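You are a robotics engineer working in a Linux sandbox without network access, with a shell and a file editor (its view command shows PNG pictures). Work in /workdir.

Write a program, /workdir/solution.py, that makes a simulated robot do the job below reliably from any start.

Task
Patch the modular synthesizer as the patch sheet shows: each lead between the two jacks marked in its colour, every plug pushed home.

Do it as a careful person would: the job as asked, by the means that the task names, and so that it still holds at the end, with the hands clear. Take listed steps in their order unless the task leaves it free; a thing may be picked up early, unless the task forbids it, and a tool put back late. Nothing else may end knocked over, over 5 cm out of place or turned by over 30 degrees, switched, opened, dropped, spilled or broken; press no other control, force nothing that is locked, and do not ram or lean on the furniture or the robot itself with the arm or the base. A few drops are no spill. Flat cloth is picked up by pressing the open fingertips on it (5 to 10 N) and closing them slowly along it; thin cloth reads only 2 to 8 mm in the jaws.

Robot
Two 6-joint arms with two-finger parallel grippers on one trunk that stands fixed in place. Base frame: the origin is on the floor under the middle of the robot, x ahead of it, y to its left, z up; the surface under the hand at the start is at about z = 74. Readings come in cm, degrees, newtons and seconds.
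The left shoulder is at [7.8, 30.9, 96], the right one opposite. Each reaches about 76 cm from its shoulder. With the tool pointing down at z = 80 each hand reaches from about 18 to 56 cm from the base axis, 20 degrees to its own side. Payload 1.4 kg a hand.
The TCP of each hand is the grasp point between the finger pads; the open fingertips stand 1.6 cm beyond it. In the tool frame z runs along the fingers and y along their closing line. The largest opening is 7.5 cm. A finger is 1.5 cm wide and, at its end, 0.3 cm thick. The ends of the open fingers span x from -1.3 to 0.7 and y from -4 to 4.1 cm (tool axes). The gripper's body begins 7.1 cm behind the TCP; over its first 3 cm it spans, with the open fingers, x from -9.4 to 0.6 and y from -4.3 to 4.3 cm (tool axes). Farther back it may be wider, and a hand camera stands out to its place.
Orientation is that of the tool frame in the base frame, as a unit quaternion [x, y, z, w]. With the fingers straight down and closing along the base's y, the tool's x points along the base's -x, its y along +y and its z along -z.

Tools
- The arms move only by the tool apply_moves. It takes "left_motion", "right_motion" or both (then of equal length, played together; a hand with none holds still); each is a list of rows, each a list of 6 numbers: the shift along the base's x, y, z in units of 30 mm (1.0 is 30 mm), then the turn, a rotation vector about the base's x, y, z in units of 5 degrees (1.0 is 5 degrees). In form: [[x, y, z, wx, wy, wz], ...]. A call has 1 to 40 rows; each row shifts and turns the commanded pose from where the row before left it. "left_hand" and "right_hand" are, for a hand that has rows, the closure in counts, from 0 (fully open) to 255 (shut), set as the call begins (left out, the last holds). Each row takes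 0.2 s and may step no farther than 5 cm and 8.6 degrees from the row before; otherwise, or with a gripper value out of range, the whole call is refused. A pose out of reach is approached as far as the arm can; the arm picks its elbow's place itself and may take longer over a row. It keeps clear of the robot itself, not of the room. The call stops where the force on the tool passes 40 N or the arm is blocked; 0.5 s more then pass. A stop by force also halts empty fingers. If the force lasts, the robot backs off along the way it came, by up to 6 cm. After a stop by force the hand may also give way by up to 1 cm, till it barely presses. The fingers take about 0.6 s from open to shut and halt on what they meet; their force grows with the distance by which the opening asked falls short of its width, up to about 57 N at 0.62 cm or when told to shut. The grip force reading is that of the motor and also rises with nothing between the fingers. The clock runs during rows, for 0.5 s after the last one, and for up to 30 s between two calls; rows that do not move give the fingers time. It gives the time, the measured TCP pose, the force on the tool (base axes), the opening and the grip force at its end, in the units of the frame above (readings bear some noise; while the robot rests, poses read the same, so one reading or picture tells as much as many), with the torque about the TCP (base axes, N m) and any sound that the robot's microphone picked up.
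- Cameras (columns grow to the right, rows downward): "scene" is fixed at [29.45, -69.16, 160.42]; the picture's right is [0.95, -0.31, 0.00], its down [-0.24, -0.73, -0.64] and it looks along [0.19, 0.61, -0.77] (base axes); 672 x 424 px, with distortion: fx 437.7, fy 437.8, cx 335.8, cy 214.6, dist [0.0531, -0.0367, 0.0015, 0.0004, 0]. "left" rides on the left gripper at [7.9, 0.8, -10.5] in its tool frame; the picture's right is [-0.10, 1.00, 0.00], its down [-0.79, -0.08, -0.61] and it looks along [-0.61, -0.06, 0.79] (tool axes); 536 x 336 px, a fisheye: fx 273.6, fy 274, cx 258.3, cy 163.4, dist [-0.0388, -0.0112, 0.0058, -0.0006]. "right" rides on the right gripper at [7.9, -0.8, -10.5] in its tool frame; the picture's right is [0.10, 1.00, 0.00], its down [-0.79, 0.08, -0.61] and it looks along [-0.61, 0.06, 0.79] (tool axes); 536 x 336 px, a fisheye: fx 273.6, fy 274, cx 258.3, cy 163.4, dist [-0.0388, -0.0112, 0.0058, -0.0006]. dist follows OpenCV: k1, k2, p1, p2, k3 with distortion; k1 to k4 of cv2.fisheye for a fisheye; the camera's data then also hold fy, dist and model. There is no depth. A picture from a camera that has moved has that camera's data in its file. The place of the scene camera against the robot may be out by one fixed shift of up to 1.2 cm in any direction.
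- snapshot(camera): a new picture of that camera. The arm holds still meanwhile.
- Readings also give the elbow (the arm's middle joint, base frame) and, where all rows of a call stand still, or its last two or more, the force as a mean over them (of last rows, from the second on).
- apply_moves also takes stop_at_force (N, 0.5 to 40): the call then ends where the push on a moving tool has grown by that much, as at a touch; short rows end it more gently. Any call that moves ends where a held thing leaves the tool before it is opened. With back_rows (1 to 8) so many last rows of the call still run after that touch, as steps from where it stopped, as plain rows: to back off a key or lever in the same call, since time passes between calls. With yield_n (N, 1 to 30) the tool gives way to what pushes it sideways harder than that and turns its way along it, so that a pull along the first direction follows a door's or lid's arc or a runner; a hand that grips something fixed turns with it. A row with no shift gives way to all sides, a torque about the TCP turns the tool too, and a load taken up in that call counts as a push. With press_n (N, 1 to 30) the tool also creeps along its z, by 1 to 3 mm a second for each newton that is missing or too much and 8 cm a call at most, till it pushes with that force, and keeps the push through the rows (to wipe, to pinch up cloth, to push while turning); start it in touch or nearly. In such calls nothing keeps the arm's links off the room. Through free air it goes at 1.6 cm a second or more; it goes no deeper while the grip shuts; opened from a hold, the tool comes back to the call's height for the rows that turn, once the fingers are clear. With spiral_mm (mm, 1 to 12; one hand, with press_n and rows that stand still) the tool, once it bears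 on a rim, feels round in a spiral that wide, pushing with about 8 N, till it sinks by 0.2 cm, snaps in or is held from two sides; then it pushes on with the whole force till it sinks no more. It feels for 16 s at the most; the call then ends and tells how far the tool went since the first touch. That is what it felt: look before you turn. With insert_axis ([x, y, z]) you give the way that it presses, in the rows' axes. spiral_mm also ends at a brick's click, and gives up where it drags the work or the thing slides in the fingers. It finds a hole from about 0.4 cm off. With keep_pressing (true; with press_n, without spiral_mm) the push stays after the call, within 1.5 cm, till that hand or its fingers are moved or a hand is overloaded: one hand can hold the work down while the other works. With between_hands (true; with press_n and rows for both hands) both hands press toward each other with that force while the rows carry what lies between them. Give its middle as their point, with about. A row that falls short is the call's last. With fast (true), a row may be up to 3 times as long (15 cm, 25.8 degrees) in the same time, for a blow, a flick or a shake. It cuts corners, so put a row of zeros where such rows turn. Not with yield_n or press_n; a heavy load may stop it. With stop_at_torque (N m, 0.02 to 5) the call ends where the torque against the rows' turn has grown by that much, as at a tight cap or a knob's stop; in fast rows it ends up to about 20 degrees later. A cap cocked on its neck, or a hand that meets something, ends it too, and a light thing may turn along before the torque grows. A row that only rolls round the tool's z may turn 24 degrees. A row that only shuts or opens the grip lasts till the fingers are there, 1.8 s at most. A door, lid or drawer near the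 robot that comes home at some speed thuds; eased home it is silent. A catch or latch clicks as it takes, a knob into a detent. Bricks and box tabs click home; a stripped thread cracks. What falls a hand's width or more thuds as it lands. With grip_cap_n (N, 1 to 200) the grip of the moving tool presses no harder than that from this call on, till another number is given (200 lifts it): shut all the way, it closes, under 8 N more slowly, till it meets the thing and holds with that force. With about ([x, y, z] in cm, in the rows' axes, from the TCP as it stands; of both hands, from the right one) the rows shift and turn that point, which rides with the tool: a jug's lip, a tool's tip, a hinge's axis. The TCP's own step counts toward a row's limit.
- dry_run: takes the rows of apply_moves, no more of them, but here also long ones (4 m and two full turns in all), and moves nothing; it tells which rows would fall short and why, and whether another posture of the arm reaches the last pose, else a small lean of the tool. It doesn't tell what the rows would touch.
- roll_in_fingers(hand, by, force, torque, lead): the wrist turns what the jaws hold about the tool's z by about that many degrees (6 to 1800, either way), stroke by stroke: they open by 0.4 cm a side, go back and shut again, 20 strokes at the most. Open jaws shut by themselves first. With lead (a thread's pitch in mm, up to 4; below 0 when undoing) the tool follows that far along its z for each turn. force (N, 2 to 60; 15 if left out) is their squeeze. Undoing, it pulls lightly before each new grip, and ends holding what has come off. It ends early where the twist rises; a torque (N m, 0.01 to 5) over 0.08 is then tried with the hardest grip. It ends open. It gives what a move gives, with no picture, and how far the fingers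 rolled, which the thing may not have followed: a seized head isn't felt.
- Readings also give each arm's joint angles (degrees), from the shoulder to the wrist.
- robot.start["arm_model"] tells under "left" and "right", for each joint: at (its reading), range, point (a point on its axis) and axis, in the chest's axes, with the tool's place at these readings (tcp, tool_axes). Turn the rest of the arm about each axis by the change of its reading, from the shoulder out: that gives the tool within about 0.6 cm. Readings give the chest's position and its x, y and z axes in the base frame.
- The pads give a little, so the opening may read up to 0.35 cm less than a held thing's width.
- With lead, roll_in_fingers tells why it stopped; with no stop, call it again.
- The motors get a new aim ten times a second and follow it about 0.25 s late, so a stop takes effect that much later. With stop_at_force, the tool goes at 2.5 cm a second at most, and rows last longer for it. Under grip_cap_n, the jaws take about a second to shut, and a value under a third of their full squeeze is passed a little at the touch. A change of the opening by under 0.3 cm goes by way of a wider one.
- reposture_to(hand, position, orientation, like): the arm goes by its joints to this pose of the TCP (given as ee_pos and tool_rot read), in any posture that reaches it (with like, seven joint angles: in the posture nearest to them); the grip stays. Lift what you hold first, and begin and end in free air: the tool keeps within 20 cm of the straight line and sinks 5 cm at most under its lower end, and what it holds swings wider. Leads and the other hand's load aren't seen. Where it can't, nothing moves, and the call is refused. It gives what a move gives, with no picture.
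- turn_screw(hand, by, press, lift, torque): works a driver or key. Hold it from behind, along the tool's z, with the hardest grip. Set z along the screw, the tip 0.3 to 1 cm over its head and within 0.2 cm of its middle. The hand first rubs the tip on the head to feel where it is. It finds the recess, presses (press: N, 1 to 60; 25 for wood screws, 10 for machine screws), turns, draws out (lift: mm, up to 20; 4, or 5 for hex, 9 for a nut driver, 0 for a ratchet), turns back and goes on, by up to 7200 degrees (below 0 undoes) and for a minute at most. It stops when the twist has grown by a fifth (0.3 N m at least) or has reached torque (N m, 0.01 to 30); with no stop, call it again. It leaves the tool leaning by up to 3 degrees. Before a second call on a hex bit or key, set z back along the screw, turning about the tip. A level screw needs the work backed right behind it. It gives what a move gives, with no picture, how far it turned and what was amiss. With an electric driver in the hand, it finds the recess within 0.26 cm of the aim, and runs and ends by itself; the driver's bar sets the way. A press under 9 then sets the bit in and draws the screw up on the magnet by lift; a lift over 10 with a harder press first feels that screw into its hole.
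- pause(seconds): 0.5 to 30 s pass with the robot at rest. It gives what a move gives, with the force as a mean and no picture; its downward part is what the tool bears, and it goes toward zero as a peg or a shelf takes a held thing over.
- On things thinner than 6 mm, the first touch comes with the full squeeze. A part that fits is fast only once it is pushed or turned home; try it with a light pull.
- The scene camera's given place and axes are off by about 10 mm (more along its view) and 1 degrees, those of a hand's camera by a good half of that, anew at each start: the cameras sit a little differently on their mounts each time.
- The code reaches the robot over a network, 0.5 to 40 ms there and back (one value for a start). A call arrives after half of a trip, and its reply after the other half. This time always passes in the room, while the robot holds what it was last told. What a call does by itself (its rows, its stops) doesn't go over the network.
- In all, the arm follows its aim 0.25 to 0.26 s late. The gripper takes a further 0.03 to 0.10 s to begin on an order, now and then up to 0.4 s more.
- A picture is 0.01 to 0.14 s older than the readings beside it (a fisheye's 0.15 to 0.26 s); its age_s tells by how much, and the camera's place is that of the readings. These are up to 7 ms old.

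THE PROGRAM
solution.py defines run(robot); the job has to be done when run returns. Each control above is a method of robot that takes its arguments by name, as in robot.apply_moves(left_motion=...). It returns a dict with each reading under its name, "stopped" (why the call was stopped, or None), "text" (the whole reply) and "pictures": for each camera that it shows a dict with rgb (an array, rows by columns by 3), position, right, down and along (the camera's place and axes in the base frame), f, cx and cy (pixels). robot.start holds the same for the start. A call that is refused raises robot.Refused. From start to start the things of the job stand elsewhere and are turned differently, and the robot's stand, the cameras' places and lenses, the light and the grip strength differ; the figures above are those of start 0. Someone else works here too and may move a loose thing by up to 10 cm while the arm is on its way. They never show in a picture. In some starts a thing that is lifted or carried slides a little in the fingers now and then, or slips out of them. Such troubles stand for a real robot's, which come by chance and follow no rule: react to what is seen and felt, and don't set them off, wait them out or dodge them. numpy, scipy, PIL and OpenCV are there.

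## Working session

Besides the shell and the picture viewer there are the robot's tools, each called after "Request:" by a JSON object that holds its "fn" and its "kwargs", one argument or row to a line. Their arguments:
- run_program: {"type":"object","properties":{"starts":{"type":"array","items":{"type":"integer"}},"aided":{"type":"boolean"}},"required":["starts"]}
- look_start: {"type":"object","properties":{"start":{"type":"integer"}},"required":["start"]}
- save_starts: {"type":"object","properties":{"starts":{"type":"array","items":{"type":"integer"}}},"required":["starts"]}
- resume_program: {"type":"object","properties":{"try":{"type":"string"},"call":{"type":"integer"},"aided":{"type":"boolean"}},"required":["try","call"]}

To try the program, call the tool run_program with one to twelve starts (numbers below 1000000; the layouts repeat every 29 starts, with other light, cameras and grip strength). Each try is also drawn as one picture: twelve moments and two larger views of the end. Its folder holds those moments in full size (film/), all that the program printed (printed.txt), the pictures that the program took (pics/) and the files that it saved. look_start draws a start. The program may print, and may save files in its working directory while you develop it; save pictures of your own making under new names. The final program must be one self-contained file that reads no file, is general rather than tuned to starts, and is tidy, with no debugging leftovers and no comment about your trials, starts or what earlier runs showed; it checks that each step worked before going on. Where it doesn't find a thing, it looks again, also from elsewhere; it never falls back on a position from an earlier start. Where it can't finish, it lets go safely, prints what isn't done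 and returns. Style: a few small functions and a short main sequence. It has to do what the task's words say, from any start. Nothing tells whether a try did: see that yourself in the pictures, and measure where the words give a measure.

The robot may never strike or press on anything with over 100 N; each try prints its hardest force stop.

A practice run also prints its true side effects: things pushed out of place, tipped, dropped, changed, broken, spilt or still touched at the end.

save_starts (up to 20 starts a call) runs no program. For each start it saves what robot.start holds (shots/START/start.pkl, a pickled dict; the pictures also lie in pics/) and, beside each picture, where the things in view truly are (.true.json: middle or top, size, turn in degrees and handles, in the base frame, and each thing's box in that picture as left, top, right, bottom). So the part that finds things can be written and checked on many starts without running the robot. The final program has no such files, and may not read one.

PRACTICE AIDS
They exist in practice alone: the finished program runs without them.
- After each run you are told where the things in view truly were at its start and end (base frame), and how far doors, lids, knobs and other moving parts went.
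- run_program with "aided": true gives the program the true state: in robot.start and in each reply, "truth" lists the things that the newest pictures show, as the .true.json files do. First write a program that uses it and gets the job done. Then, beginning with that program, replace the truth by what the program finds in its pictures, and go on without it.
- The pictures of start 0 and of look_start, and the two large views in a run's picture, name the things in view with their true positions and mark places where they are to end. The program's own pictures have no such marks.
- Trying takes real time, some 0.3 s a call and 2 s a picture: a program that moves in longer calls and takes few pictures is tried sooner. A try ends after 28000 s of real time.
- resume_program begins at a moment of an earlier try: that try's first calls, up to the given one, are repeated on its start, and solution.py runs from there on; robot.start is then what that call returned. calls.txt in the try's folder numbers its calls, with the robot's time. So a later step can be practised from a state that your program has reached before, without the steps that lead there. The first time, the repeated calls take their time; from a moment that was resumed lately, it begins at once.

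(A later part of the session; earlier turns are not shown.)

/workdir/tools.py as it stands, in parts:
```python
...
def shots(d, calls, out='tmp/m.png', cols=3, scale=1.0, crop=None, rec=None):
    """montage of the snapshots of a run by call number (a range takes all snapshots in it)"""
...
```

Request:
{"fn": "run_program", "kwargs": {
  "starts": [46,31,65,56,97,71],
  "aided": true
}}

```text
start 46: the program ran to its end; ended at 984 s after 535 calls; force stops 0; side effects: none; picture: runs/024_start46/film.png
truly, at the start (base frame, cm): red patch lead middle [37.7, 48.8, 75.2]; red plug middle [52.3, 51.0, 75.6], turned -89.0 degrees; red plug middle [52.3, 46.9, 75.6], turned -89.0 degrees; blue patch lead middle [34.6, -10.8, 75.2]; blue plug middle [49.2, -8.5, 75.6], turned -89.0 degrees; blue plug middle [49.3, -12.7, 75.6], turned -89.0 degrees; yellow patch lead middle [37.8, 40.4, 75.2]; yellow plug middle [52.4, 42.6, 75.6], turned -89.0 degrees; yellow plug middle [52.4, 38.4, 75.6], turned -89.0 degrees; green patch lead middle [37.6, 57.2, 75.2]; green plug middle [52.2, 59.4, 75.6], turned -89.0 degrees; green plug middle [52.3, 55.3, 75.6], turned -89.0 degrees; purple patch lead middle [34.9, -27.6, 75.2]; purple plug middle [49.4, -25.3, 75.6], turned -89.0 degrees; purple plug middle [49.5, -29.5, 75.6], turned -89.0 degrees; orange patch lead middle [34.7, -19.2, 75.2]
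truly, at the end (base frame, cm): red patch lead middle [38.7, 25.9, 88.6]; red plug middle [50.7, 24.7, 83.4], turned -30.0 degrees; red plug middle [50.1, 30.4, 83.4], turned -77.0 degrees; blue patch lead middle [41.6, 16.3, 88.3]; blue plug middle [52.5, 7.4, 83.4], turned -70.0 degrees; blue plug middle [50.4, 27.5, 83.4], turned -97.0 degrees; yellow patch lead middle [36.2, 15.8, 86.3]; yellow plug middle [48.1, 12.8, 80.7], turned -33.0 degrees; yellow plug middle [47.2, 21.4, 80.7], turned -78.0 degrees; green patch lead middle [39.8, 13.3, 88.1]; green plug middle [51.8, 13.1, 83.4], turned -40.0 degrees; green plug middle [51.6, 16.0, 83.4], turned -64.0 degrees; purple patch lead middle [39.0, 4.9, 80.9]; purple plug middle [49.3, 1.2, 80.7], turned -118.0 degrees; purple plug middle [48.4, 9.9, 80.7], turned -150.0 degrees; orange patch lead middle [43.0, 3.1, 84.2]
the orange plug did not stay in its jack
the orange plug does not find its jack
Every lead is patched and home.
real time 1389 s, cpu 53 s

start 31: the program ran to its end; ended at 952 s after 508 calls; force stops 0; side effects: sy red is still touched; sy yellow is still touched; sy orange is still touched; sy purple is still touched; picture: runs/024_start31/film.png
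truly, at the start (base frame, cm): red patch lead middle [28.2, 48.4, 75.2]; red plug middle [42.7, 51.1, 75.6], turned -88.0 degrees; red plug middle [42.9, 46.9, 75.6], turned -88.0 degrees; blue patch lead middle [26.8, -12.9, 75.2]; blue plug middle [41.1, -9.3, 75.6], turned -84.0 degrees; blue plug middle [41.5, -13.5, 75.6], turned -84.0 degrees; yellow patch lead middle [28.5, 40.0, 75.2]; yellow plug middle [43.0, 42.7, 75.6], turned -88.0 degrees; yellow plug middle [43.2, 38.5, 75.6], turned -88.0 degrees; green patch lead middle [27.9, 56.8, 75.2]; green plug middle [42.4, 59.5, 75.6], turned -88.0 degrees; green plug middle [42.6, 55.3, 75.6], turned -88.0 degrees; purple patch lead middle [28.4, -29.6, 75.2]; purple plug middle [42.8, -26.1, 75.6], turned -84.0 degrees; purple plug middle [43.2, -30.2, 75.6], turned -84.0 degrees; orange patch lead middle [27.6, -21.3, 75.2]
truly, at the end (base frame, cm): red patch lead middle [22.8, 26.8, 87.9]; red plug middle [34.2, 24.7, 83.4], turned 67.0 degrees; red plug middle [34.4, 30.4, 83.4], turned -84.0 degrees; blue patch lead middle [24.0, 18.0, 88.8]; blue plug middle [33.3, 7.3, 83.4], turned -103.0 degrees; blue plug middle [34.3, 27.5, 83.4], turned 171.0 degrees; yellow patch lead middle [21.2, 22.2, 84.4]; yellow plug middle [29.8, 13.3, 80.7], turned 104.0 degrees; yellow plug middle [30.3, 21.9, 80.7], turned -85.0 degrees; green patch lead middle [22.2, 17.2, 89.0]; green plug middle [33.6, 13.1, 83.4], turned -13.0 degrees; green plug middle [33.7, 16.0, 83.4], turned -93.0 degrees; purple patch lead middle [21.1, 2.1, 83.5]; purple plug middle [29.3, 1.7, 80.7], turned -101.0 degrees; purple plug middle [29.7, 10.3, 80.7], turned 77.0 degrees; orange patch lead middle [22.8, -0.9, 86.5]
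Every lead is patched and home.
real time 2253 s, cpu 39 s

start 65: the program ran to its end; ended at 1010 s after 560 calls; force stops 2, the hardest at 40 N; side effects: none; picture: runs/024_start65/film.png
truly, at the start (base frame, cm): red patch lead middle [36.5, 54.0, 75.2]; red plug middle [51.1, 56.1, 75.6], turned -90.0 degrees; red plug middle [51.1, 51.9, 75.6], turned -90.0 degrees; blue patch lead middle [35.6, -5.6, 75.2]; blue plug middle [50.2, -3.6, 75.6], turned -90.0 degrees; blue plug middle [50.2, -7.8, 75.6], turned -90.0 degrees; yellow patch lead middle [36.5, 45.6, 75.2]; yellow plug middle [51.1, 47.7, 75.6], turned -90.0 degrees; yellow plug middle [51.1, 43.5, 75.6], turned -90.0 degrees; green patch lead middle [36.5, 62.4, 75.2]; green plug middle [51.1, 64.5, 75.6], turned -90.0 degrees; green plug middle [51.1, 60.3, 75.6], turned -90.0 degrees; purple patch lead middle [35.5, -22.4, 75.2]; purple plug middle [50.1, -20.4, 75.6], turned -90.0 degrees; purple plug middle [50.1, -24.6, 75.6], turned -90.0 degrees; orange patch lead middle [35.5, -14.0, 75.2]
truly, at the end (base frame, cm): red patch lead middle [40.5, 35.6, 86.2]; red plug middle [52.1, 36.6, 83.4], turned -56.0 degrees; red plug middle [51.9, 30.8, 83.4], turned -155.0 degrees; blue patch lead middle [45.8, 25.3, 86.9]; blue plug middle [51.2, 13.4, 83.4], turned -78.0 degrees; blue plug middle [52.0, 33.7, 83.4], turned -101.0 degrees; yellow patch lead middle [37.0, 23.9, 82.5]; yellow plug middle [47.6, 19.4, 80.7], turned -54.0 degrees; yellow plug middle [48.0, 28.0, 80.7], turned -89.0 degrees; green patch lead middle [39.6, 22.2, 88.1]; green plug middle [51.4, 19.2, 83.4], turned -66.0 degrees; green plug middle [51.5, 22.1, 83.4], turned -93.0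 degrees; purple patch lead middle [35.9, 12.7, 86.1]; purple plug middle [47.2, 7.8, 80.7], turned -100.0 degrees; purple plug middle [47.5, 16.4, 80.7], turned -128.0 degrees; orange patch lead middle [39.2, 7.7, 88.3]
the left arm stopped short
the left arm stopped short
the red plug did not stay in its jack
the red plug does not snap home
Every lead is patched and home.
real time 1438 s, cpu 47 s

start 56: the program ran to its end; ended at 723 s after 381 calls; force stops 0; side effects: none; picture: runs/024_start56/film.png
truly, at the start (base frame, cm): red patch lead middle [31.5, 59.0, 75.2]; red plug middle [46.1, 61.1, 75.6], turned -90.0 degrees; red plug middle [46.1, 56.9, 75.6], turned -90.0 degrees; blue patch lead middle [30.9, -1.8, 75.2]; blue plug middle [45.5, 0.2, 75.6], turned -90.0 degrees; blue plug middle [45.5, -4.0, 75.6], turned -90.0 degrees; yellow patch lead middle [31.5, 50.6, 75.2]; yellow plug middle [46.1, 52.7, 75.6], turned -90.0 degrees; yellow plug middle [46.1, 48.5, 75.6], turned -90.0 degrees; green patch lead middle [31.5, 67.4, 75.2]; green plug middle [46.1, 69.5, 75.6], turned -90.0 degrees; green plug middle [46.1, 65.3, 75.6], turned -90.0 degrees; purple patch lead middle [30.8, -18.6, 75.2]; purple plug middle [45.4, -16.6, 75.6], turned -90.0 degrees; purple plug middle [45.4, -20.8, 75.6], turned -90.0 degrees; orange patch lead middle [30.8, -10.2, 75.2]
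truly, at the end (base frame, cm): red patch lead middle [37.5, 38.7, 89.2]; red plug middle [49.0, 35.3, 83.4], turned -57.0 degrees; red plug middle [49.4, 41.1, 83.4], turned -92.0 degrees; blue patch lead middle [38.7, 28.7, 89.0]; blue plug middle [47.8, 18.0, 83.4], turned -94.0 degrees; blue plug middle [49.2, 38.2, 83.4], turned -136.0 degrees; yellow patch lead middle [33.2, 28.9, 86.3]; yellow plug middle [44.4, 24.0, 80.7], turned -60.0 degrees; yellow plug middle [45.0, 32.7, 80.7], turned -92.0 degrees; green patch lead middle [36.6, 24.8, 89.1]; green plug middle [48.2, 23.8, 83.4], turned -80.0 degrees; green plug middle [48.4, 26.7, 83.4], turned -78.0 degrees; purple patch lead middle [32.4, 17.8, 86.2]; purple plug middle [43.6, 12.5, 80.7], turned -94.0 degrees; purple plug middle [44.2, 21.1, 80.7], turned -141.0 degrees; orange patch lead middle [35.6, 12.9, 88.4]
Every lead is patched and home.
real time 925 s, cpu 38 s

start 97: the program ran to its end; ended at 4042 s after 1917 calls; force stops 10, the hardest at 56 N; side effects: synth was pushed out of place; sy osc knob was changed; picture: runs/024_start97/film.png
truly, at the start (base frame, cm): red patch lead middle [40.2, 28.0, 75.2]; red plug middle [54.8, 30.4, 75.6], turned -89.0 degrees; red plug middle [54.9, 26.2, 75.6], turned -89.0 degrees; blue patch lead middle [43.3, -31.8, 75.2]; yellow patch lead middle [40.4, 19.6, 75.2]; yellow plug middle [54.9, 22.0, 75.6], turned -89.0 degrees; yellow plug middle [55.0, 17.8, 75.6], turned -89.0 degrees; green patch lead middle [40.0, 36.4, 75.2]; green plug middle [54.6, 38.8, 75.6], turned -89.0 degrees; green plug middle [54.7, 34.6, 75.6], turned -89.0 degrees; purple patch lead middle [44.0, -48.6, 75.2]; purple plug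 middle [58.5, -46.0, 75.6], turned -88.0 degrees; purple plug middle [58.6, -50.2, 75.6], turned -88.0 degrees; orange patch lead middle [43.6, -40.2, 75.2]; orange plug middle [58.2, -37.6, 75.6], turned -88.0 degrees; orange plug middle [58.3, -41.8, 75.6], turned -88.0 degrees
truly, at the end (base frame, cm): red patch lead middle [27.5, -36.2, 71.6]; red plug middle [25.1, -35.2, 47.7], turned 93.0 degrees; red plug middle [34.8, -28.8, 83.5], turned -7.0 degrees; blue patch lead middle [45.2, -41.4, 86.7]; blue plug middle [57.4, -34.2, 83.4], turned -40.0 degrees; blue plug middle [37.7, -29.3, 83.4], turned -85.0 degrees; yellow patch lead middle [43.8, -46.6, 84.5]; yellow plug middle [50.8, -36.5, 80.7], turned 33.0 degrees; yellow plug middle [42.4, -34.4, 80.7], turned -10.0 degrees; green patch lead middle [35.4, -37.3, 82.0]; green plug middle [30.2, -20.4, 74.8], turned 12.0 degrees; green plug middle [48.9, -32.1, 83.4], turned 16.0 degrees; purple patch lead middle [54.7, -49.1, 82.7]; purple plug middle [62.1, -39.3, 80.7], turned -22.0 degrees; purple plug middle [53.7, -37.2, 80.7], turned -68.0 degrees; orange patch lead middle [61.6, -46.5, 83.4]
the green plug is not where it was
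the green plug and its jack are not in sight
the right arm stopped short
the right arm stopped short
the right arm stopped short
no loose green plug is to be seen
no loose yellow plug is to be seen
no loose purple plug is to be seen
the blue plug is not where it was
the blue plug is not where it was
the blue plug is not where it was
the blue plug is not where it was
the right arm stopped short
no loose blue plug is to be seen
the red plug is not where it was
the red plug is not where it was
the red plug is not where it was
the red plug is not where it was
no loose red plug is to be seen
the orange plug is not where it was
the orange plug is not where it was
no hand gets at a plug
no hand gets at a plug
no hand gets at a plug
the orange plug is not where it was
the orange plug is not where it was
no hand gets at a plug
no hand gets at a plug
the right arm stopped short
the right arm stopped short
the right arm stopped short
the green plug is not where it was
no loose green plug is to be seen
the yellow plug is not where it was
the yellow plug is not where it was
the yellow plug is not where it was
no loose yellow plug is to be seen
no hand gets at a plug
no hand gets at a plug
the purple plug is not where it was
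the purple plug is not where it was
the purple plug is not where it was
the purple plug is not where it was
the purple plug is not where it was
the purple plug is not where it was
the purple plug is not where it was
no hand gets at a plug
the blue plug is not where it was
no hand gets at a plug
the blue plug is not where it was
the blue plug is not where it was
the blue plug is not where it was
the blue plug is not where it was
the blue plug is not where it was
the blue plug is not where it was
the red plug is not where it was
the red plug is not where it was
the red plug is not where it was
the red plug is not where it was
the red plug is not where it was
no loose red plug is to be seen
the orange plug is not where it was
no hand gets at a plug
the orange plug is not where it was
the orange plug is not where it was
the orange plug is not where it was
the orange plug is not where it was
the orange plug is not where it was
no hand gets at a plug
the orange plug is not where it was
the right arm stopped short
the right arm stopped short
the right arm stopped short
no loose green plug is to be seen
Not patched: yellow, purple, blue, red, orange, green
real time 4028 s, cpu 599 s

start 71: the program ran to its end; ended at 742 s after 397 calls; force stops 0; side effects: sy purple is still touched; picture: runs/024_start71/film.png
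truly, at the start (base frame, cm): red patch lead middle [32.3, 59.2, 75.2]; red plug middle [46.9, 61.1, 75.6], turned -91.0 degrees; red plug middle [46.8, 56.9, 75.6], turned -91.0 degrees; blue patch lead middle [31.2, -0.3, 75.2]; blue plug middle [45.9, 0.2, 75.6], turned -96.0 degrees; blue plug middle [45.4, -4.0, 75.6], turned -96.0 degrees; yellow patch lead middle [32.1, 50.8, 75.2]; yellow plug middle [46.8, 52.7, 75.6], turned -91.0 degrees; yellow plug middle [46.7, 48.5, 75.6], turned -91.0 degrees; green patch lead middle [32.4, 67.6, 75.2]; green plug middle [47.0, 69.5, 75.6], turned -91.0 degrees; green plug middle [46.9, 65.3, 75.6], turned -91.0 degrees; purple patch lead middle [29.4, -17.0, 75.2]; purple plug middle [44.1, -16.5, 75.6], turned -96.0 degrees; purple plug middle [43.7, -20.7, 75.6], turned -96.0 degrees; orange patch lead middle [30.3, -8.7, 75.2]
truly, at the end (base frame, cm): red patch lead middle [28.1, 38.4, 88.0]; red plug middle [39.8, 35.8, 83.4], turned -37.0 degrees; red plug middle [39.8, 41.6, 83.4], turned -92.0 degrees; blue patch lead middle [30.0, 28.4, 88.3]; blue plug middle [40.0, 18.5, 83.4], turned -90.0 degrees; blue plug middle [39.8, 38.7, 83.4], turned -122.0 degrees; yellow patch lead middle [24.8, 28.1, 86.9]; yellow plug middle [36.2, 24.2, 80.7], turned 83.0 degrees; yellow plug middle [36.1, 32.9, 80.7], turned -95.0 degrees; green patch lead middle [27.9, 25.3, 88.2]; green plug middle [39.9, 24.2, 83.4], turned -59.0 degrees; green plug middle [39.9, 27.1, 83.4], turned -90.0 degrees; purple patch lead middle [25.1, 16.0, 85.6]; purple plug middle [36.2, 12.6, 80.7], turned -94.0 degrees; purple plug middle [36.2, 21.3, 80.7], turned 123.0 degrees; orange patch lead middle [28.2, 12.6, 87.8]
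Every lead is patched and home.
real time 1258 s, cpu 37 s
```

```bash
cd /workdir
python3 summ.py runs/024_start97 | head -20; grep -n "TROUBLE\|HOME\|!! \|\] panel\|relay\|\] plan" runs/024_start97/dbg.txt | grep -v "heard: snap" | cut -c1-220 | sed -n 1,60p
```

```text
runs/024_start97
    yellow 2 [15] (5,23,h-2) L r-15 p-5 a0.8 z1.0 p50 T4 d0.1 ~~~d0.9 | | 16N 20N
    yellow 4 [57] (6,28,h30) L r-30 p0 a0.4 z0.9 p48 T4 d-0.1 ~~d0.8 | 16N 20N
    purple 6 [91] (6,-41,h-1) R r5 p0 a-0.1 z0.9 p48 T0 d1.0 | 16N 20N
    purple 5 [121] (-1,-37,h-44) R r15 p0 a-0.0 z0.9 p48 T0 d1.0 | 20N
    blue 13 [149] (6,-24,h-0) R r35 p0 a0.5 z0.9 p48 T4 d0.1 ~~~~~~~~d0.1 T4 d-0.0 ~~~~~~~~d0.1 T4 d-0.1 ~~~~~~~~d0.9 | 20N
    blue 9 [220] (4,-26,h-34) R r45 p5 a0.3 z1.1 p49 T2 d0.1 ~~~~~~~~d0.1 T2 d0.1 ~~~~~~~~d0.1 T2 d0.1 ~~~d1.0 | 16N 20N
    red 8 [293] (5,32,h-2) L r-20 p0 a0.9 z0.9 p49 T0 d0.9 | 16N 20N
    red 10 [321] (4,34,h38) L r-25 p0 a0.6 z0.9 p48 T4 d0.7 | 20N
    orange 15 [352] (6,-32,h-0) R r35 p0 a0.1 z1.0 p48 T0 d0.0 ~~~~~~d0.9 | 24N
    orange 14 [389] (2,-32,h-47) R r35 p0 a0.5 z0.9 p48 T4 d-0.0 ~~~~~~~~d-0.1 T4 d-0.1 ~~~~~~~~d0.8 | 24N
    green 11 [450] (6,40,h-2) L r-40 p0 a0.4 z1.0 p49 T2 d0.1 ~d1.0 | 16N 20N
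   TROUBLE the green plug is not where it was [480] (-4,26,h63) R r35 p-5 share0.00
   TROUBLE the green plug and its jack are not in sight [489] (-3,26,h63) R r35 p-10 a0.9 z1.2 p48 NOPANEL
   TROUBLE the right arm stopped short !!apply_moves None ['heard: pop, thud'] [516] (-18,-17,h88) R r35 p0 !!apply_moves stopped in row 6 (right hand): the force on the tool passed its limit at 56 N (the readings are fr
   TROUBLE the right arm stopped short [530] (-18,-17,h88) R r35 p0 !!apply_moves stopped in row 6 (right hand): the force on the tool passed its limit at 55 N (the readings are fr
   TROUBLE the right arm stopped short [544] (-18,-17,h88) R r35 p0 !!apply_moves stopped in row 6 (right hand): the force on the tool passed its limit at 52 N (the readings are fr
   TROUBLE no loose green plug is to be seen 
   CHECK yellow 2 gone 
   CHECK yellow 4 gone 
5:[3] panel [46.87 -7.62 80.  ] -1.06
61:[15] plan [ 5.4  23.39 75.6 ] -1.97 [(166, 'left', 2, -15, -5), (246, 'left', 4, -30, -5)]
110:[54] HOME yellow 2
122:[57] plan [ 5.66 27.56 75.6 ] 29.51 [(269, 'left', 4, -30, 0)]
161:[87] HOME yellow 4
171:[91] plan [  6.45 -40.6   75.6 ] -1.40 [(312, 'right', 5, 15, 0), (234, 'right', 6, 5, 0)]
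206:[118] HOME purple 6
215:[121] plan [ -0.99 -37.45  75.6 ] -43.81 [(282, 'right', 5, 15, 0)]
248:[146] HOME purple 5
257:[149] plan [  6.4  -23.88  75.6 ] -0.49 [(347, 'right', 9, 45, 0), (181, 'right', 13, 35, 0)]
356:[217] HOME blue 13
366:[220] plan [  4.48 -25.64  75.6 ] -34.46 [(370, 'right', 9, 45, 5)]
464:[289] HOME blue 9
477:[293] plan [ 5.35 31.89 75.6 ] -2.03 [(160, 'left', 8, -20, 0), (208, 'left', 10, -25, 0)]
511:[318] HOME red 8
523:[321] plan [ 4.48 33.64 75.6 ] 38.50 [(221, 'left', 10, -25, 0)]
557:[348] HOME red 10
570:[352] plan [  6.21 -32.5   75.6 ] -0.39 [(223, 'right', 14, 35, 0), (180, 'right', 15, 35, 0)]
615:[386] HOME orange 15
626:[389] plan [  2.3  -31.54  75.6 ] -46.64 [(216, 'right', 14, 35, 0)]
701:[446] HOME orange 14
714:[450] plan [ 5.51 40.33 75.6 ] -2.07 [(356, 'left', 11, -40, 0), (379, 'left', 12, -40, 0)]
751:[477] HOME green 11
759:[480] plan [-3.57 26.39 75.61] 62.75 [(287, 'left', 12, -40, -5), (286, 'right', 12, 35, -5)]
764:[483] TROUBLE the green plug is not where it was
773:[489] plan [-3.47 26.17 75.6 ] 63.36 [(295, 'left', 12, -40, -10), (294, 'right', 12, 35, -10)]
787:[500] TROUBLE the green plug and its jack are not in sight
791:[509]   !! apply_moves None ['heard: pop, thud']
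804:[516] plan [-18.22 -16.65  74.7 ] 87.69 [(258, 'right', 12, 35, 0)]
808:[519]   !! apply_moves stopped in row 6 (right hand): the force on the tool passed its limit at 56 N (the readings are from after the stop); the commanded pose is now the measured one ['stopped in row 6 (right hand):
809:[519] TROUBLE the right arm stopped short
823:[530] plan [-18.15 -16.64  74.7 ] 88.27 [(258, 'right', 12, 35, 0)]
827:[533]   !! apply_moves stopped in row 6 (right hand): the force on the tool passed its limit at 55 N (the readings are from after the stop); the commanded pose is now the measured one ['stopped in row 6 (right hand):
828:[533] TROUBLE the right arm stopped short
842:[544] plan [-18.24 -16.71  74.7 ] 88.07 [(258, 'right', 12, 35, 0)]
846:[547]   !! apply_moves stopped in row 6 (right hand): the force on the tool passed its limit at 52 N (the readings are from after the stop); the commanded pose is now the measured one ['stopped in row 6 (right hand):
847:[547] TROUBLE the right arm stopped short
885:[568] TROUBLE no loose green plug is to be seen
951:[592] TROUBLE no loose yellow plug is to be seen
991:[607] TROUBLE no loose purple plug is to be seen
1040:[623] plan [ 21.32 -32.22  75.6 ] 152.14 []
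1041:[623] plan [  5.4  -32.21  75.6 ] 152.14 []
1042:[623] plan [  2.36 -23.82  75.6 ] 152.14 []
1043:[623] plan [  2.37 -28.03  75.6 ] 152.14 []
1044:[623] plan [  5.36 -23.82  75.6 ] 152.14 []
1045:[623] plan [  5.42 -36.4   75.6 ] 152.14 []
1046:[623] plan [  5.37 -28.03  75.6 ] 75.54 [(383, 'right', 9, 45, 0), (215, 'right', 13, 35, 0)]
1047:[623] relay right margin 0.30 along 4 yaw 180 roll -30 pitch 20 twist 70 [ 51.73 -35.74  75.6 ] 75.54
1052:[626] TROUBLE the blue plug is not where it was
1101:[644] plan [ 19.15 -31.51  75.6 ] 136.51 []
1102:[644] plan [ -1.64 -23.82  75.6 ] 136.51 []
1103:[644] plan [ -4.64 -23.82  75.6 ] 136.51 []
1104:[644] plan [  2.36 -23.82  75.6 ] 136.51 []
1105:[644] plan [  2.36 -23.82  75.6 ] 67.73 [(350, 'right', 9, 45, 0), (183, 'right', 13, 35, 0)]
1106:[644] relay right margin 0.30 along 0 yaw 180 roll -20 pitch 20 twist 70 [ 48.8  -31.48  75.6 ] 67.73
1111:[647] TROUBLE the blue plug is not where it was
1160:[665] plan [ 20.89 -32.02  75.6 ] 151.42 []
1161:[665] plan [  5.4  -32.21  75.6 ] 151.42 []
1162:[665] plan [  2.36 -23.82  75.6 ] 151.42 []
1163:[665] plan [  2.37 -28.03  75.6 ] 151.42 []Exception ignored on flushing sys.stdout:
BrokenPipeError: [Errno 32] Broken pipe
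```

View /workdir/runs/024_start97/film.png

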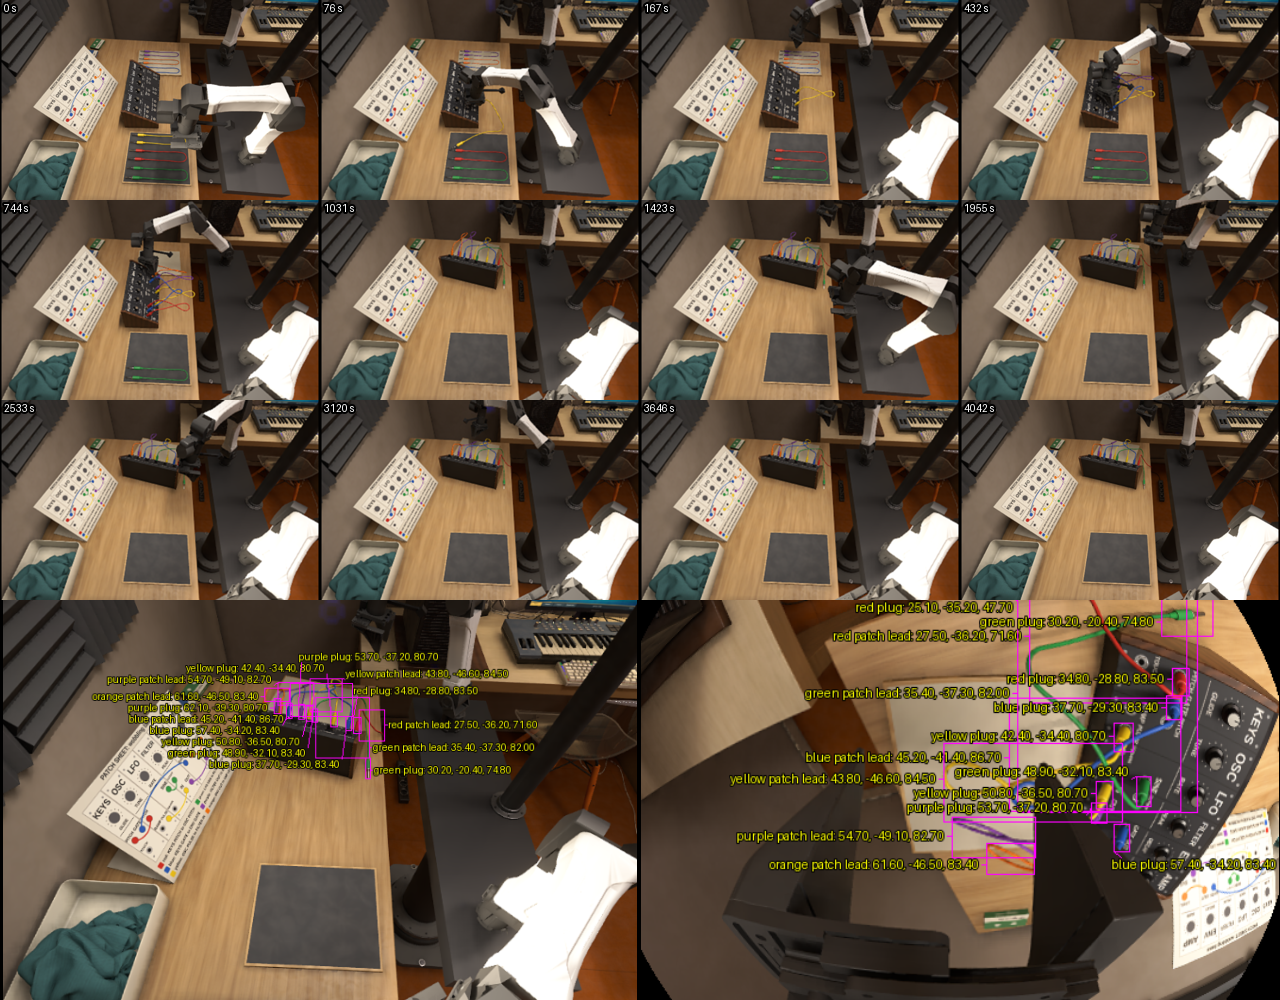

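```bash
cd /workdir; sed -n '752,806p' runs/024_start97/dbg.txt | grep -v "spot" | cut -c1-230 | sed 's/err \[.*F \[/F [/' ; cat tools.py | head -40
```

```text
[478]   move left 9 [44.73 -3.01 97.75] F [ 8.8 -3.9  3. ] w 2.40
[479]   move left 10 [44.23 24.47 99.06] F [ 6.6 -1.6  2.1] w 7.43
[480]   marks 19
[480]   errors left [ 3.11 -0.15  0.31  2.02 -0.85  3.16  1.88  0.83  0.03] miss [ 0.02  0.24  0.1  -0.53  0.34  0.36] chi 5.77
[480] lookout green left 1
[480] plan [-3.57 26.39 75.61] 62.75 [(287, 'left', 12, -40, -5), (286, 'right', 12, 35, -5)]
[481]   move left 10 [ 24.65  52.   100.16] F [4.4 4.8 2.4] w 7.43
[482]   move right 33 [39.04 13.89 84.31] F [ 0.9  0.5 -3.4] w 3.25
[483]   marks 0
[483] plug 0.00 [44.37 18.35 75.19] [-0.02  1.05  0.  ] 60.46
[483] TROUBLE the green plug is not where it was
[485]   move right 8 [35.65 14.16 94.74] F [-5.4 -9.7 -4.6] w 2.41
[487]   move right 22 [ 24.87 -51.66 100.19] F [ 5.3 -4.4  1.8] w 2.41
[488]   move left 14 [44.07 23.73 98.79] F [-9.6  1.8 -4.3] w 7.43
[489]   marks 20
[489]   errors left [ 3.02 -0.19  0.29  2.04 -0.92  3.14  1.87  0.83  0.03] miss [-0.01 -0.1   0.05 -0.32  0.05  0.11] chi 1.47
[489] lookout green left 1
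[489] plan [-3.47 26.17 75.6 ] 63.36 [(295, 'left', 12, -40, -10), (294, 'right', 12, 35, -10)]
[490]   move left 11 [ 25.11  51.65 100.1 ] F [5.5 3.3 2.3] w 7.43
[491]   move right 33 [39.27 14.58 86.14] F [5.4 8.  0.8] w 3.19
[492]   marks 0
[492] plug 0.91 [44.44 18.69 76.31] [ 0.   -0.68  0.  ] 62.61
[493]   move right 5 [42.62 17.58 82.43] F [-1.9 -0.6  2.2] w 3.19
[494]   marks 0
[494] plug 0.92 [44.48 18.65 76.03] [ 0.01 -1.2   0.  ] 62.64
[495]   move right 9 [44.22 18.9  77.6 ] F [-6.6 -8.6  3.3] w 3.19
[496]   move right 3 [44.32 18.88 77.29] F [-1.   0.1  3.4] w 1.83
[497] poise 0
[499]   move right 44 [45.8  -8.61 90.85] F [-1.   5.8 -1.3] w 1.26
[500]   marks 0
[500] held 0.92 False 1.26 [0.89 0.01 1.22] [47.75  0.51] tip [-3.72  0.83 -0.55]
[500] TROUBLE the green plug and its jack are not in sight
[501]   move right 6 [43.92 -7.97 92.08] F [15.7  9.6 -7.9] w 1.26
[504]   move right 54 [44.18 18.79 79.04] F [-2.  -1.2  7.7] w 1.26
[507]   move right 11 [40.81 18.66 92.87] F [ 1.  -0.9 -7.1] w 2.35
[509]   !! apply_moves None ['heard: pop, thud']
[509]   move right 25 [ 25.08 -51.56 100.23] F [ 3.9 -2.   1. ] w 2.35
[510]   move left 13 [43.98 24.12 99.01] F [-9.1  2.4 -4.8] w 7.43
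[511]   marks 0
[511] lookout green left 0
[512]   move left 5 [35.02 16.63 98.98] F [ 6.5 -2.1  2.4] w 7.43
[513]   marks 0
[513] lookout green left 0
[514]   move left 11 [25.07 52.2  99.93] F [4.5 4.8 1.5] w 7.43
[515]   move right 16 [28.63 -6.94 99.23] F [-3.8 -4.1 -2.5] w 7.52
[516]   marks 0
[516] lookout green right 1
[516] plan [-18.22 -16.65  74.7 ] 87.69 [(258, 'right', 12, 35, 0)]
[517]   move right 22 [ 28.09 -29.77  84.63] F [0.  1.1 3.1] w 3.24
[518]   marks 0
import cv2, numpy as np, sys, glob
def mont(files, out, cols=2, scale=1.0, crop=None):
    ims=[cv2.imread(f) if isinstance(f,str) else f for f in files]
    if crop: ims=[i[crop[1]:crop[3],crop[0]:crop[2]] for i in ims]
    ims=[cv2.resize(i,None,fx=scale,fy=scale,interpolation=cv2.INTER_CUBIC if scale>1 else cv2.INTER_AREA) if scale!=1 else i for i in ims]
    h=max(i.shape[0] for i in ims); w=max(i.shape[1] for i in ims)
    rows=-(-len(ims)//cols); M=np.zeros((rows*h,cols*w,3),np.uint8)
    for k,i in enumerate(ims):
        i=i.copy()
        if isinstance(files[k],str): cv2.putText(i,files[k].split('/')[-1][:-4],(3,14),0,0.5,(0,255,255),1)
        M[k//cols*h:k//cols*h+i.shape[0],k%cols*w:k%cols*w+i.shape[1]]=i
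    cv2.imwrite(out,M)
def fitpic(view, half=40, k=5, flip=False):
    px,ed,w,mis=view.fit[:4]; c=px.mean(0).round().astype(int)
    im=np.pad(view.rgb[:,:,::-1].astype(np.uint8),((400,400),(400,400),(0,0)))[c[1]+400-half:c[1]+400+half,c[0]+400-half:c[0]+400+half]
    im=cv2.resize(im,None,fx=k,fy=k,interpolation=cv2.INTER_CUBIC)
    f=lambda p: tuple(((p-c+half+.5)*k-.5).round().astype(int).tolist())
    for p,e,ww in zip(px,ed,w):
        cv2.circle(im,f(p),1,(255,255,255),-1)
        if ww>.3: cv2.circle(im,f(e),2,(255,255,0),1)
    return im
def shots(d, calls, out='tmp/m.png', cols=3, scale=1.0, crop=None, rec=None):
    """montage of the snapshots of a run by call number (a range takes all snapshots in it)"""
    import pickle
    rec=rec or pickle.load(open(d+'/rec.pkl','rb')); ims=[]
    for n in calls:
        if rec[n][0]!='snapshot': continue
        im=cv2.imdecode(list(rec[n][2]['pictures'].values())[0]['rgb'],1)[:,:,::-1].copy()
        if crop: im=im[crop[1]:crop[3],crop[0]:crop[2]].copy()
        im=cv2.resize(im,None,fx=scale,fy=scale,interpolation=cv2.INTER_CUBIC if scale>1 else cv2.INTER_AREA)
        cv2.putText(im,str(n),(3,14),0,0.5,(255,255,0),1); ims.append(im)
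    mont(ims,out,cols)
```

```bash
cd /workdir; python3 -c "
from tools import *
shots('runs/024_start97',[480,483,492,494,500,511],cols=3,scale=1)"; ls runs/024_start97 runs/024_start97/film | head -30; for s in 46 31 65 56 71; do python3 summ.py runs/024_start$s | cut -c1-210; done
```

```text
runs/024_start97:
calls.txt
dbg.txt
film
film.png
log.pkl
pics
printed.txt
rec.pkl
solution.py

runs/024_start97/film:
00_0s.png
01_76s.png
02_167s.png
03_432s.png
04_744s.png
05_1031s.png
06_1423s.png
07_1955s.png
08_2533s.png
09_3120s.png
10_3646s.png
11_4042s.png
runs/024_start46
    yellow 2 [15] (4,24,h2) L r0 p0 a0.6 z0.9 p49 T2 d0.9 | 20N
    yellow 4 [41] (5,27,h37) L r-10 p0 a0.5 z0.9 p49 T2 d1.0 | 16N 20N
    purple 6 [68] (-6,-39,h2) R r30 p0 a0.6 z1.0 p50 T2 d1.0 | 16N 20N
    purple 5 [98] (-4,-44,h-61) R r40 p0 a0.7 z1.0 p49 T2 d0.3 ~d1.2 | 16N 20N
    blue 13 [128] (-4,-23,h4) L r-30 p0 a0.5 z1.0 p49 T2 d1.0 | 20N
    blue 9 [160] (-1,-24,h-30) L r-10 p10 a0.5 z1.1 p49 T0 d1.0 | 24N
   TROUBLE the orange plug did not stay in its jack [190] (-5,-31,h3) R r45 p0 a-0.4 z1.2 p48 s0.5 T0 s0.5 d-0.1 s0.5 d1.6 |
   CHECK orange 15 gone 
    orange 15 [218] (-3,-35,h-55) R r45 p0 a-1.4 z1.2 p48 s0.5 T0 s0.6 s0.6 d2.9 ~~~~~~~~s0.5 d3.5 | 16N 20N
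   TROUBLE the orange plug does not find its jack [257] (-5,-23,h-15) L r-35 p0 RELAY right margin share0.57 share0.73 [273] (-5,-23,h-48) L r-35 p10 RELAY right margin [289] (-4,-22,h-62) L r-35 p20 a-0.1 z1.0
    orange 14 [368] (-4,-23,h-31) L r-35 p0 a-1.4 z0.9 p48 s0.5 T0 s0.5 d1.3 d-0.1 ~~d0.7 | 27N
    red 8 [407] (4,32,h2) L r-5 p0 a0.3 z0.9 p49 T0 d1.0 | 27N
    red 10 [436] (4,34,h48) L r-10 p0 a0.4 z0.9 p48 T0 d1.0 | 20N
    green 11 [463] (6,41,h3) L r-25 p0 a0.4 z1.0 p48 T2 d-0.1 ~~~d0.8 | 20N
    green 12 [496] (-1,26,h66) L r-25 p-5 a0.6 z1.0 p48 T4 d-0.1 ~~~~~~~~d0.8 | 20N
runs/024_start31
    yellow 2 [15] (9,24,h-0) L r0 p0 a1.0 z0.9 p50 T4 d1.0 | 20N
    yellow 4 [42] (6,27,h15) L r0 p0 a1.1 z0.9 p49 T6 d0.2 ~d0.9 | | 20N
    purple 6 twist [103] (12,-41,h3) R r0 p0 a-0.3 z1.1 p48 T0 d1.2 | 16N 20N
    purple 5 [130] (6,-39,h-44) L r0 p0 a0.4 z1.2 p48 T2 d0.3 ~d1.1 | 24N
    blue 13 twist [185] (9,-24,h4) L r0 p0 a0.7 z1.0 p48 T0 d1.1 | 20N
    blue 9 [217] (9,-28,h-5) L r0 p0 RELAY right margin [231] (9,-28,h-5) L r0 p0 RELAY left margin a1.0 z0.9 p49 T0 d1.1 | 20N
    orange 15 twist [274] (10,-32,h4) R r0 p0 a0.9 z0.9 p49 T0 d1.0 | 20N
    orange 14 [300] (8,-34,h-37) L r0 p0 a0.5 z1.0 p48 T0 d1.0 | 16N 20N
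    red 8 twist [345] (8,33,h0) L r0 p0 a0.5 z0.9 p48 T0 d1.1 | 20N
    red 10 [372] (6,32,h28) L r0 p0 a1.3 z0.9 p49 T2 d0.1 ~d0.9 | 20N
    green 11 twist [420] (8,41,h-1) L r0 p0 a0.6 z1.0 p48 T0 d1.2 | 16N 20N
    green 12 [447] (-1,27,h60) L r0 p-5 a0.5 z0.8 p52 T0 d0.3 d1.2 | | 20N
runs/024_start65
    yellow 2 [15] (-1,23,h-1) L r0 p0 a0.7 z1.0 p49 T4 d1.0 | 24N
    yellow 4 [45] (1,27,h30) L r0 p0 a0.7 z0.9 p49 T4 d0.8 | 24N
    purple 6 [74] (1,-41,h-1) L r-10 p-10 a0.4 z1.7 p48 T2 d0.1 ~d1.0 | 20N
    purple 5 [103] (-2,-38,h-53) L r0 p0 a-0.1 z0.9 p48 T0 d1.7 d1.8 | 24N
    blue 13 [138] (0,-24,h-0) L r-25 p0 a0.6 z1.0 p49 T4 d0.1 ~~~d0.8 | | 16N 20N
   TROUBLE the left arm stopped short [182] (3,-27,h-41) L r0 p0 a0.2 z0.9 p48 T2 !!apply_moves stopped in row 7 (left hand): the force on the tool passed its limit at 40 N (the readings are fro
    blue 9 [211] (3,-27,h-54) L r0 p10 a-0.6 z1.1 p49 T2 d1.2 | 20N
   TROUBLE the left arm stopped short [239] (-1,31,h-1) L r0 p0 a0.5 z1.0 p49 T2 d1.5 !!apply_moves stopped in row 4 (left hand): the force on the tool passed its limit at 40 N (the readings are fro
   TROUBLE the red plug did not stay in its jack [263] (-1,30,h22) L r0 p0 a-0.3 z1.1 p48 T2 d1.3 |
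   CHECK red 8 gone 
    red 8 [289] (1,36,h37) L r0 p0 a0.7 z1.0 p49 T2 d1.0 | 24N
   TROUBLE the red plug does not snap home [316] (-8,9,h-15) L r0 p0 a0.4 z1.0 p49 T2 d0.2 ~d1.1 | | | |
    red 10 | | | | 12N 16N
    orange 15 [419] (1,-33,h-2) L r-30 p0 a0.9 z0.9 p49 T6 d-0.4 d0.0 ~~d0.9 | | 20N
    orange 14 [460] (2,-35,h-43) L r-30 p0 a0.6 z0.9 p48 T4 d-0.1 ~~~~~~~~d0.7 | 24N
    green 11 [499] (-1,40,h0) L r0 p0 a0.7 z0.9 p49 T2 d1.0 | 24N
    green 12 [530] (-1,30,h60) L r-25 p0 a0.5 z1.0 p48 T4 d0.8 | 20N
runs/024_start56
    yellow 2 [15] (-3,23,h-0) L r0 p0 a0.7 z0.9 p49 T4 d0.0 ~~d0.9 | 24N
    yellow 4 [45] (-3,26,h33) L r0 p0 a0.7 z0.9 p49 T4 d0.9 | 24N
    purple 6 [74] (1,-42,h-0) L r0 p0 a0.4 z0.9 p48 T4 d1.1 | 24N
    purple 5 [102] (-2,-39,h-52) L r0 p0 a-0.0 z0.9 p49 T0 d1.3 | 20N
    blue 13 [129] (-0,-25,h0) L r-10 p0 a0.7 z0.9 p48 T0 d1.1 | 20N
    blue 9 [156] (2,-29,h-46) L r0 p0 a0.3 z0.9 p48 T0 d1.0 | 20N
    red 8 [182] (-4,31,h0) L r0 p0 a0.5 z0.9 p49 T0 d0.0 ~~~~~~d0.9 | 20N
    red 10 [219] (-2,35,h44) L r0 p0 a0.7 z0.9 p48 T0 d1.0 | 20N
    orange 15 [247] (0,-34,h-1) L r-15 p0 a0.5 z0.9 p49 T0 d0.0 ~d0.9 | 20N
    orange 14 [280] (2,-36,h-50) L r-10 p0 a0.3 z0.9 p48 T0 d-0.0 ~~~d0.9 | 20N
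    green 11 [313] (-4,40,h0) L r-10 p0 a0.6 z1.0 p49 T0 d1.1 | 16N 20N
    green 12 [343] (-4,30,h68) L r-10 p0 a0.9 z0.7 p54 T0 s0.4 s0.4 d0.1 ~~~~~~~~s0.3 d1.4 | 20N
runs/024_start71
    yellow 2 [15] (7,23,h-1) L r0 p-10 a0.3 z1.1 p50 T0 d1.2 | 20N
    yellow 4 [42] (8,27,h21) L r0 p0 a0.7 z1.0 p49 T4 d0.9 | 20N
    purple 6 twist [83] (4,-42,h-6) L r0 p0 a0.2 z1.0 p48 T2 d1.1 | 20N
    purple 5 [115] (-0,-38,h-42) L r0 p0 a0.3 z1.3 p49 T2 d0.2 ~~d1.0 | 27N
    blue 13 twist [163] (6,-25,h-6) L r0 p0 a0.6 z1.0 p49 T0 d1.0 | 24N
    blue 9 [196] (4,-26,h-33) L r0 p5 a0.4 z1.1 p48 T0 d1.0 | 20N
    red 8 [227] (8,31,h-1) L r0 p0 a0.5 z1.0 p49 T0 d1.1 | 20N
    red 10 [253] (7,33,h32) L r0 p0 a0.7 z0.9 p48 T0 d1.0 | 20N
    orange 15 [281] (5,-34,h-5) L r0 p0 a0.6 z1.0 p48 T0 d1.0 | 16N 20N
    orange 14 [311] (5,-37,h-41) L r0 p0 a0.3 z1.0 p48 T0 d1.1 | 20N
    green 11 [340] (8,40,h-1) L r0 p0 a0.0 z1.0 p48 T0 d1.1 | 20N
    green 12 [367] (1,28,h58) L r0 p0 a0.7 z0.9 p48 T0 d1.1 | 20N
```

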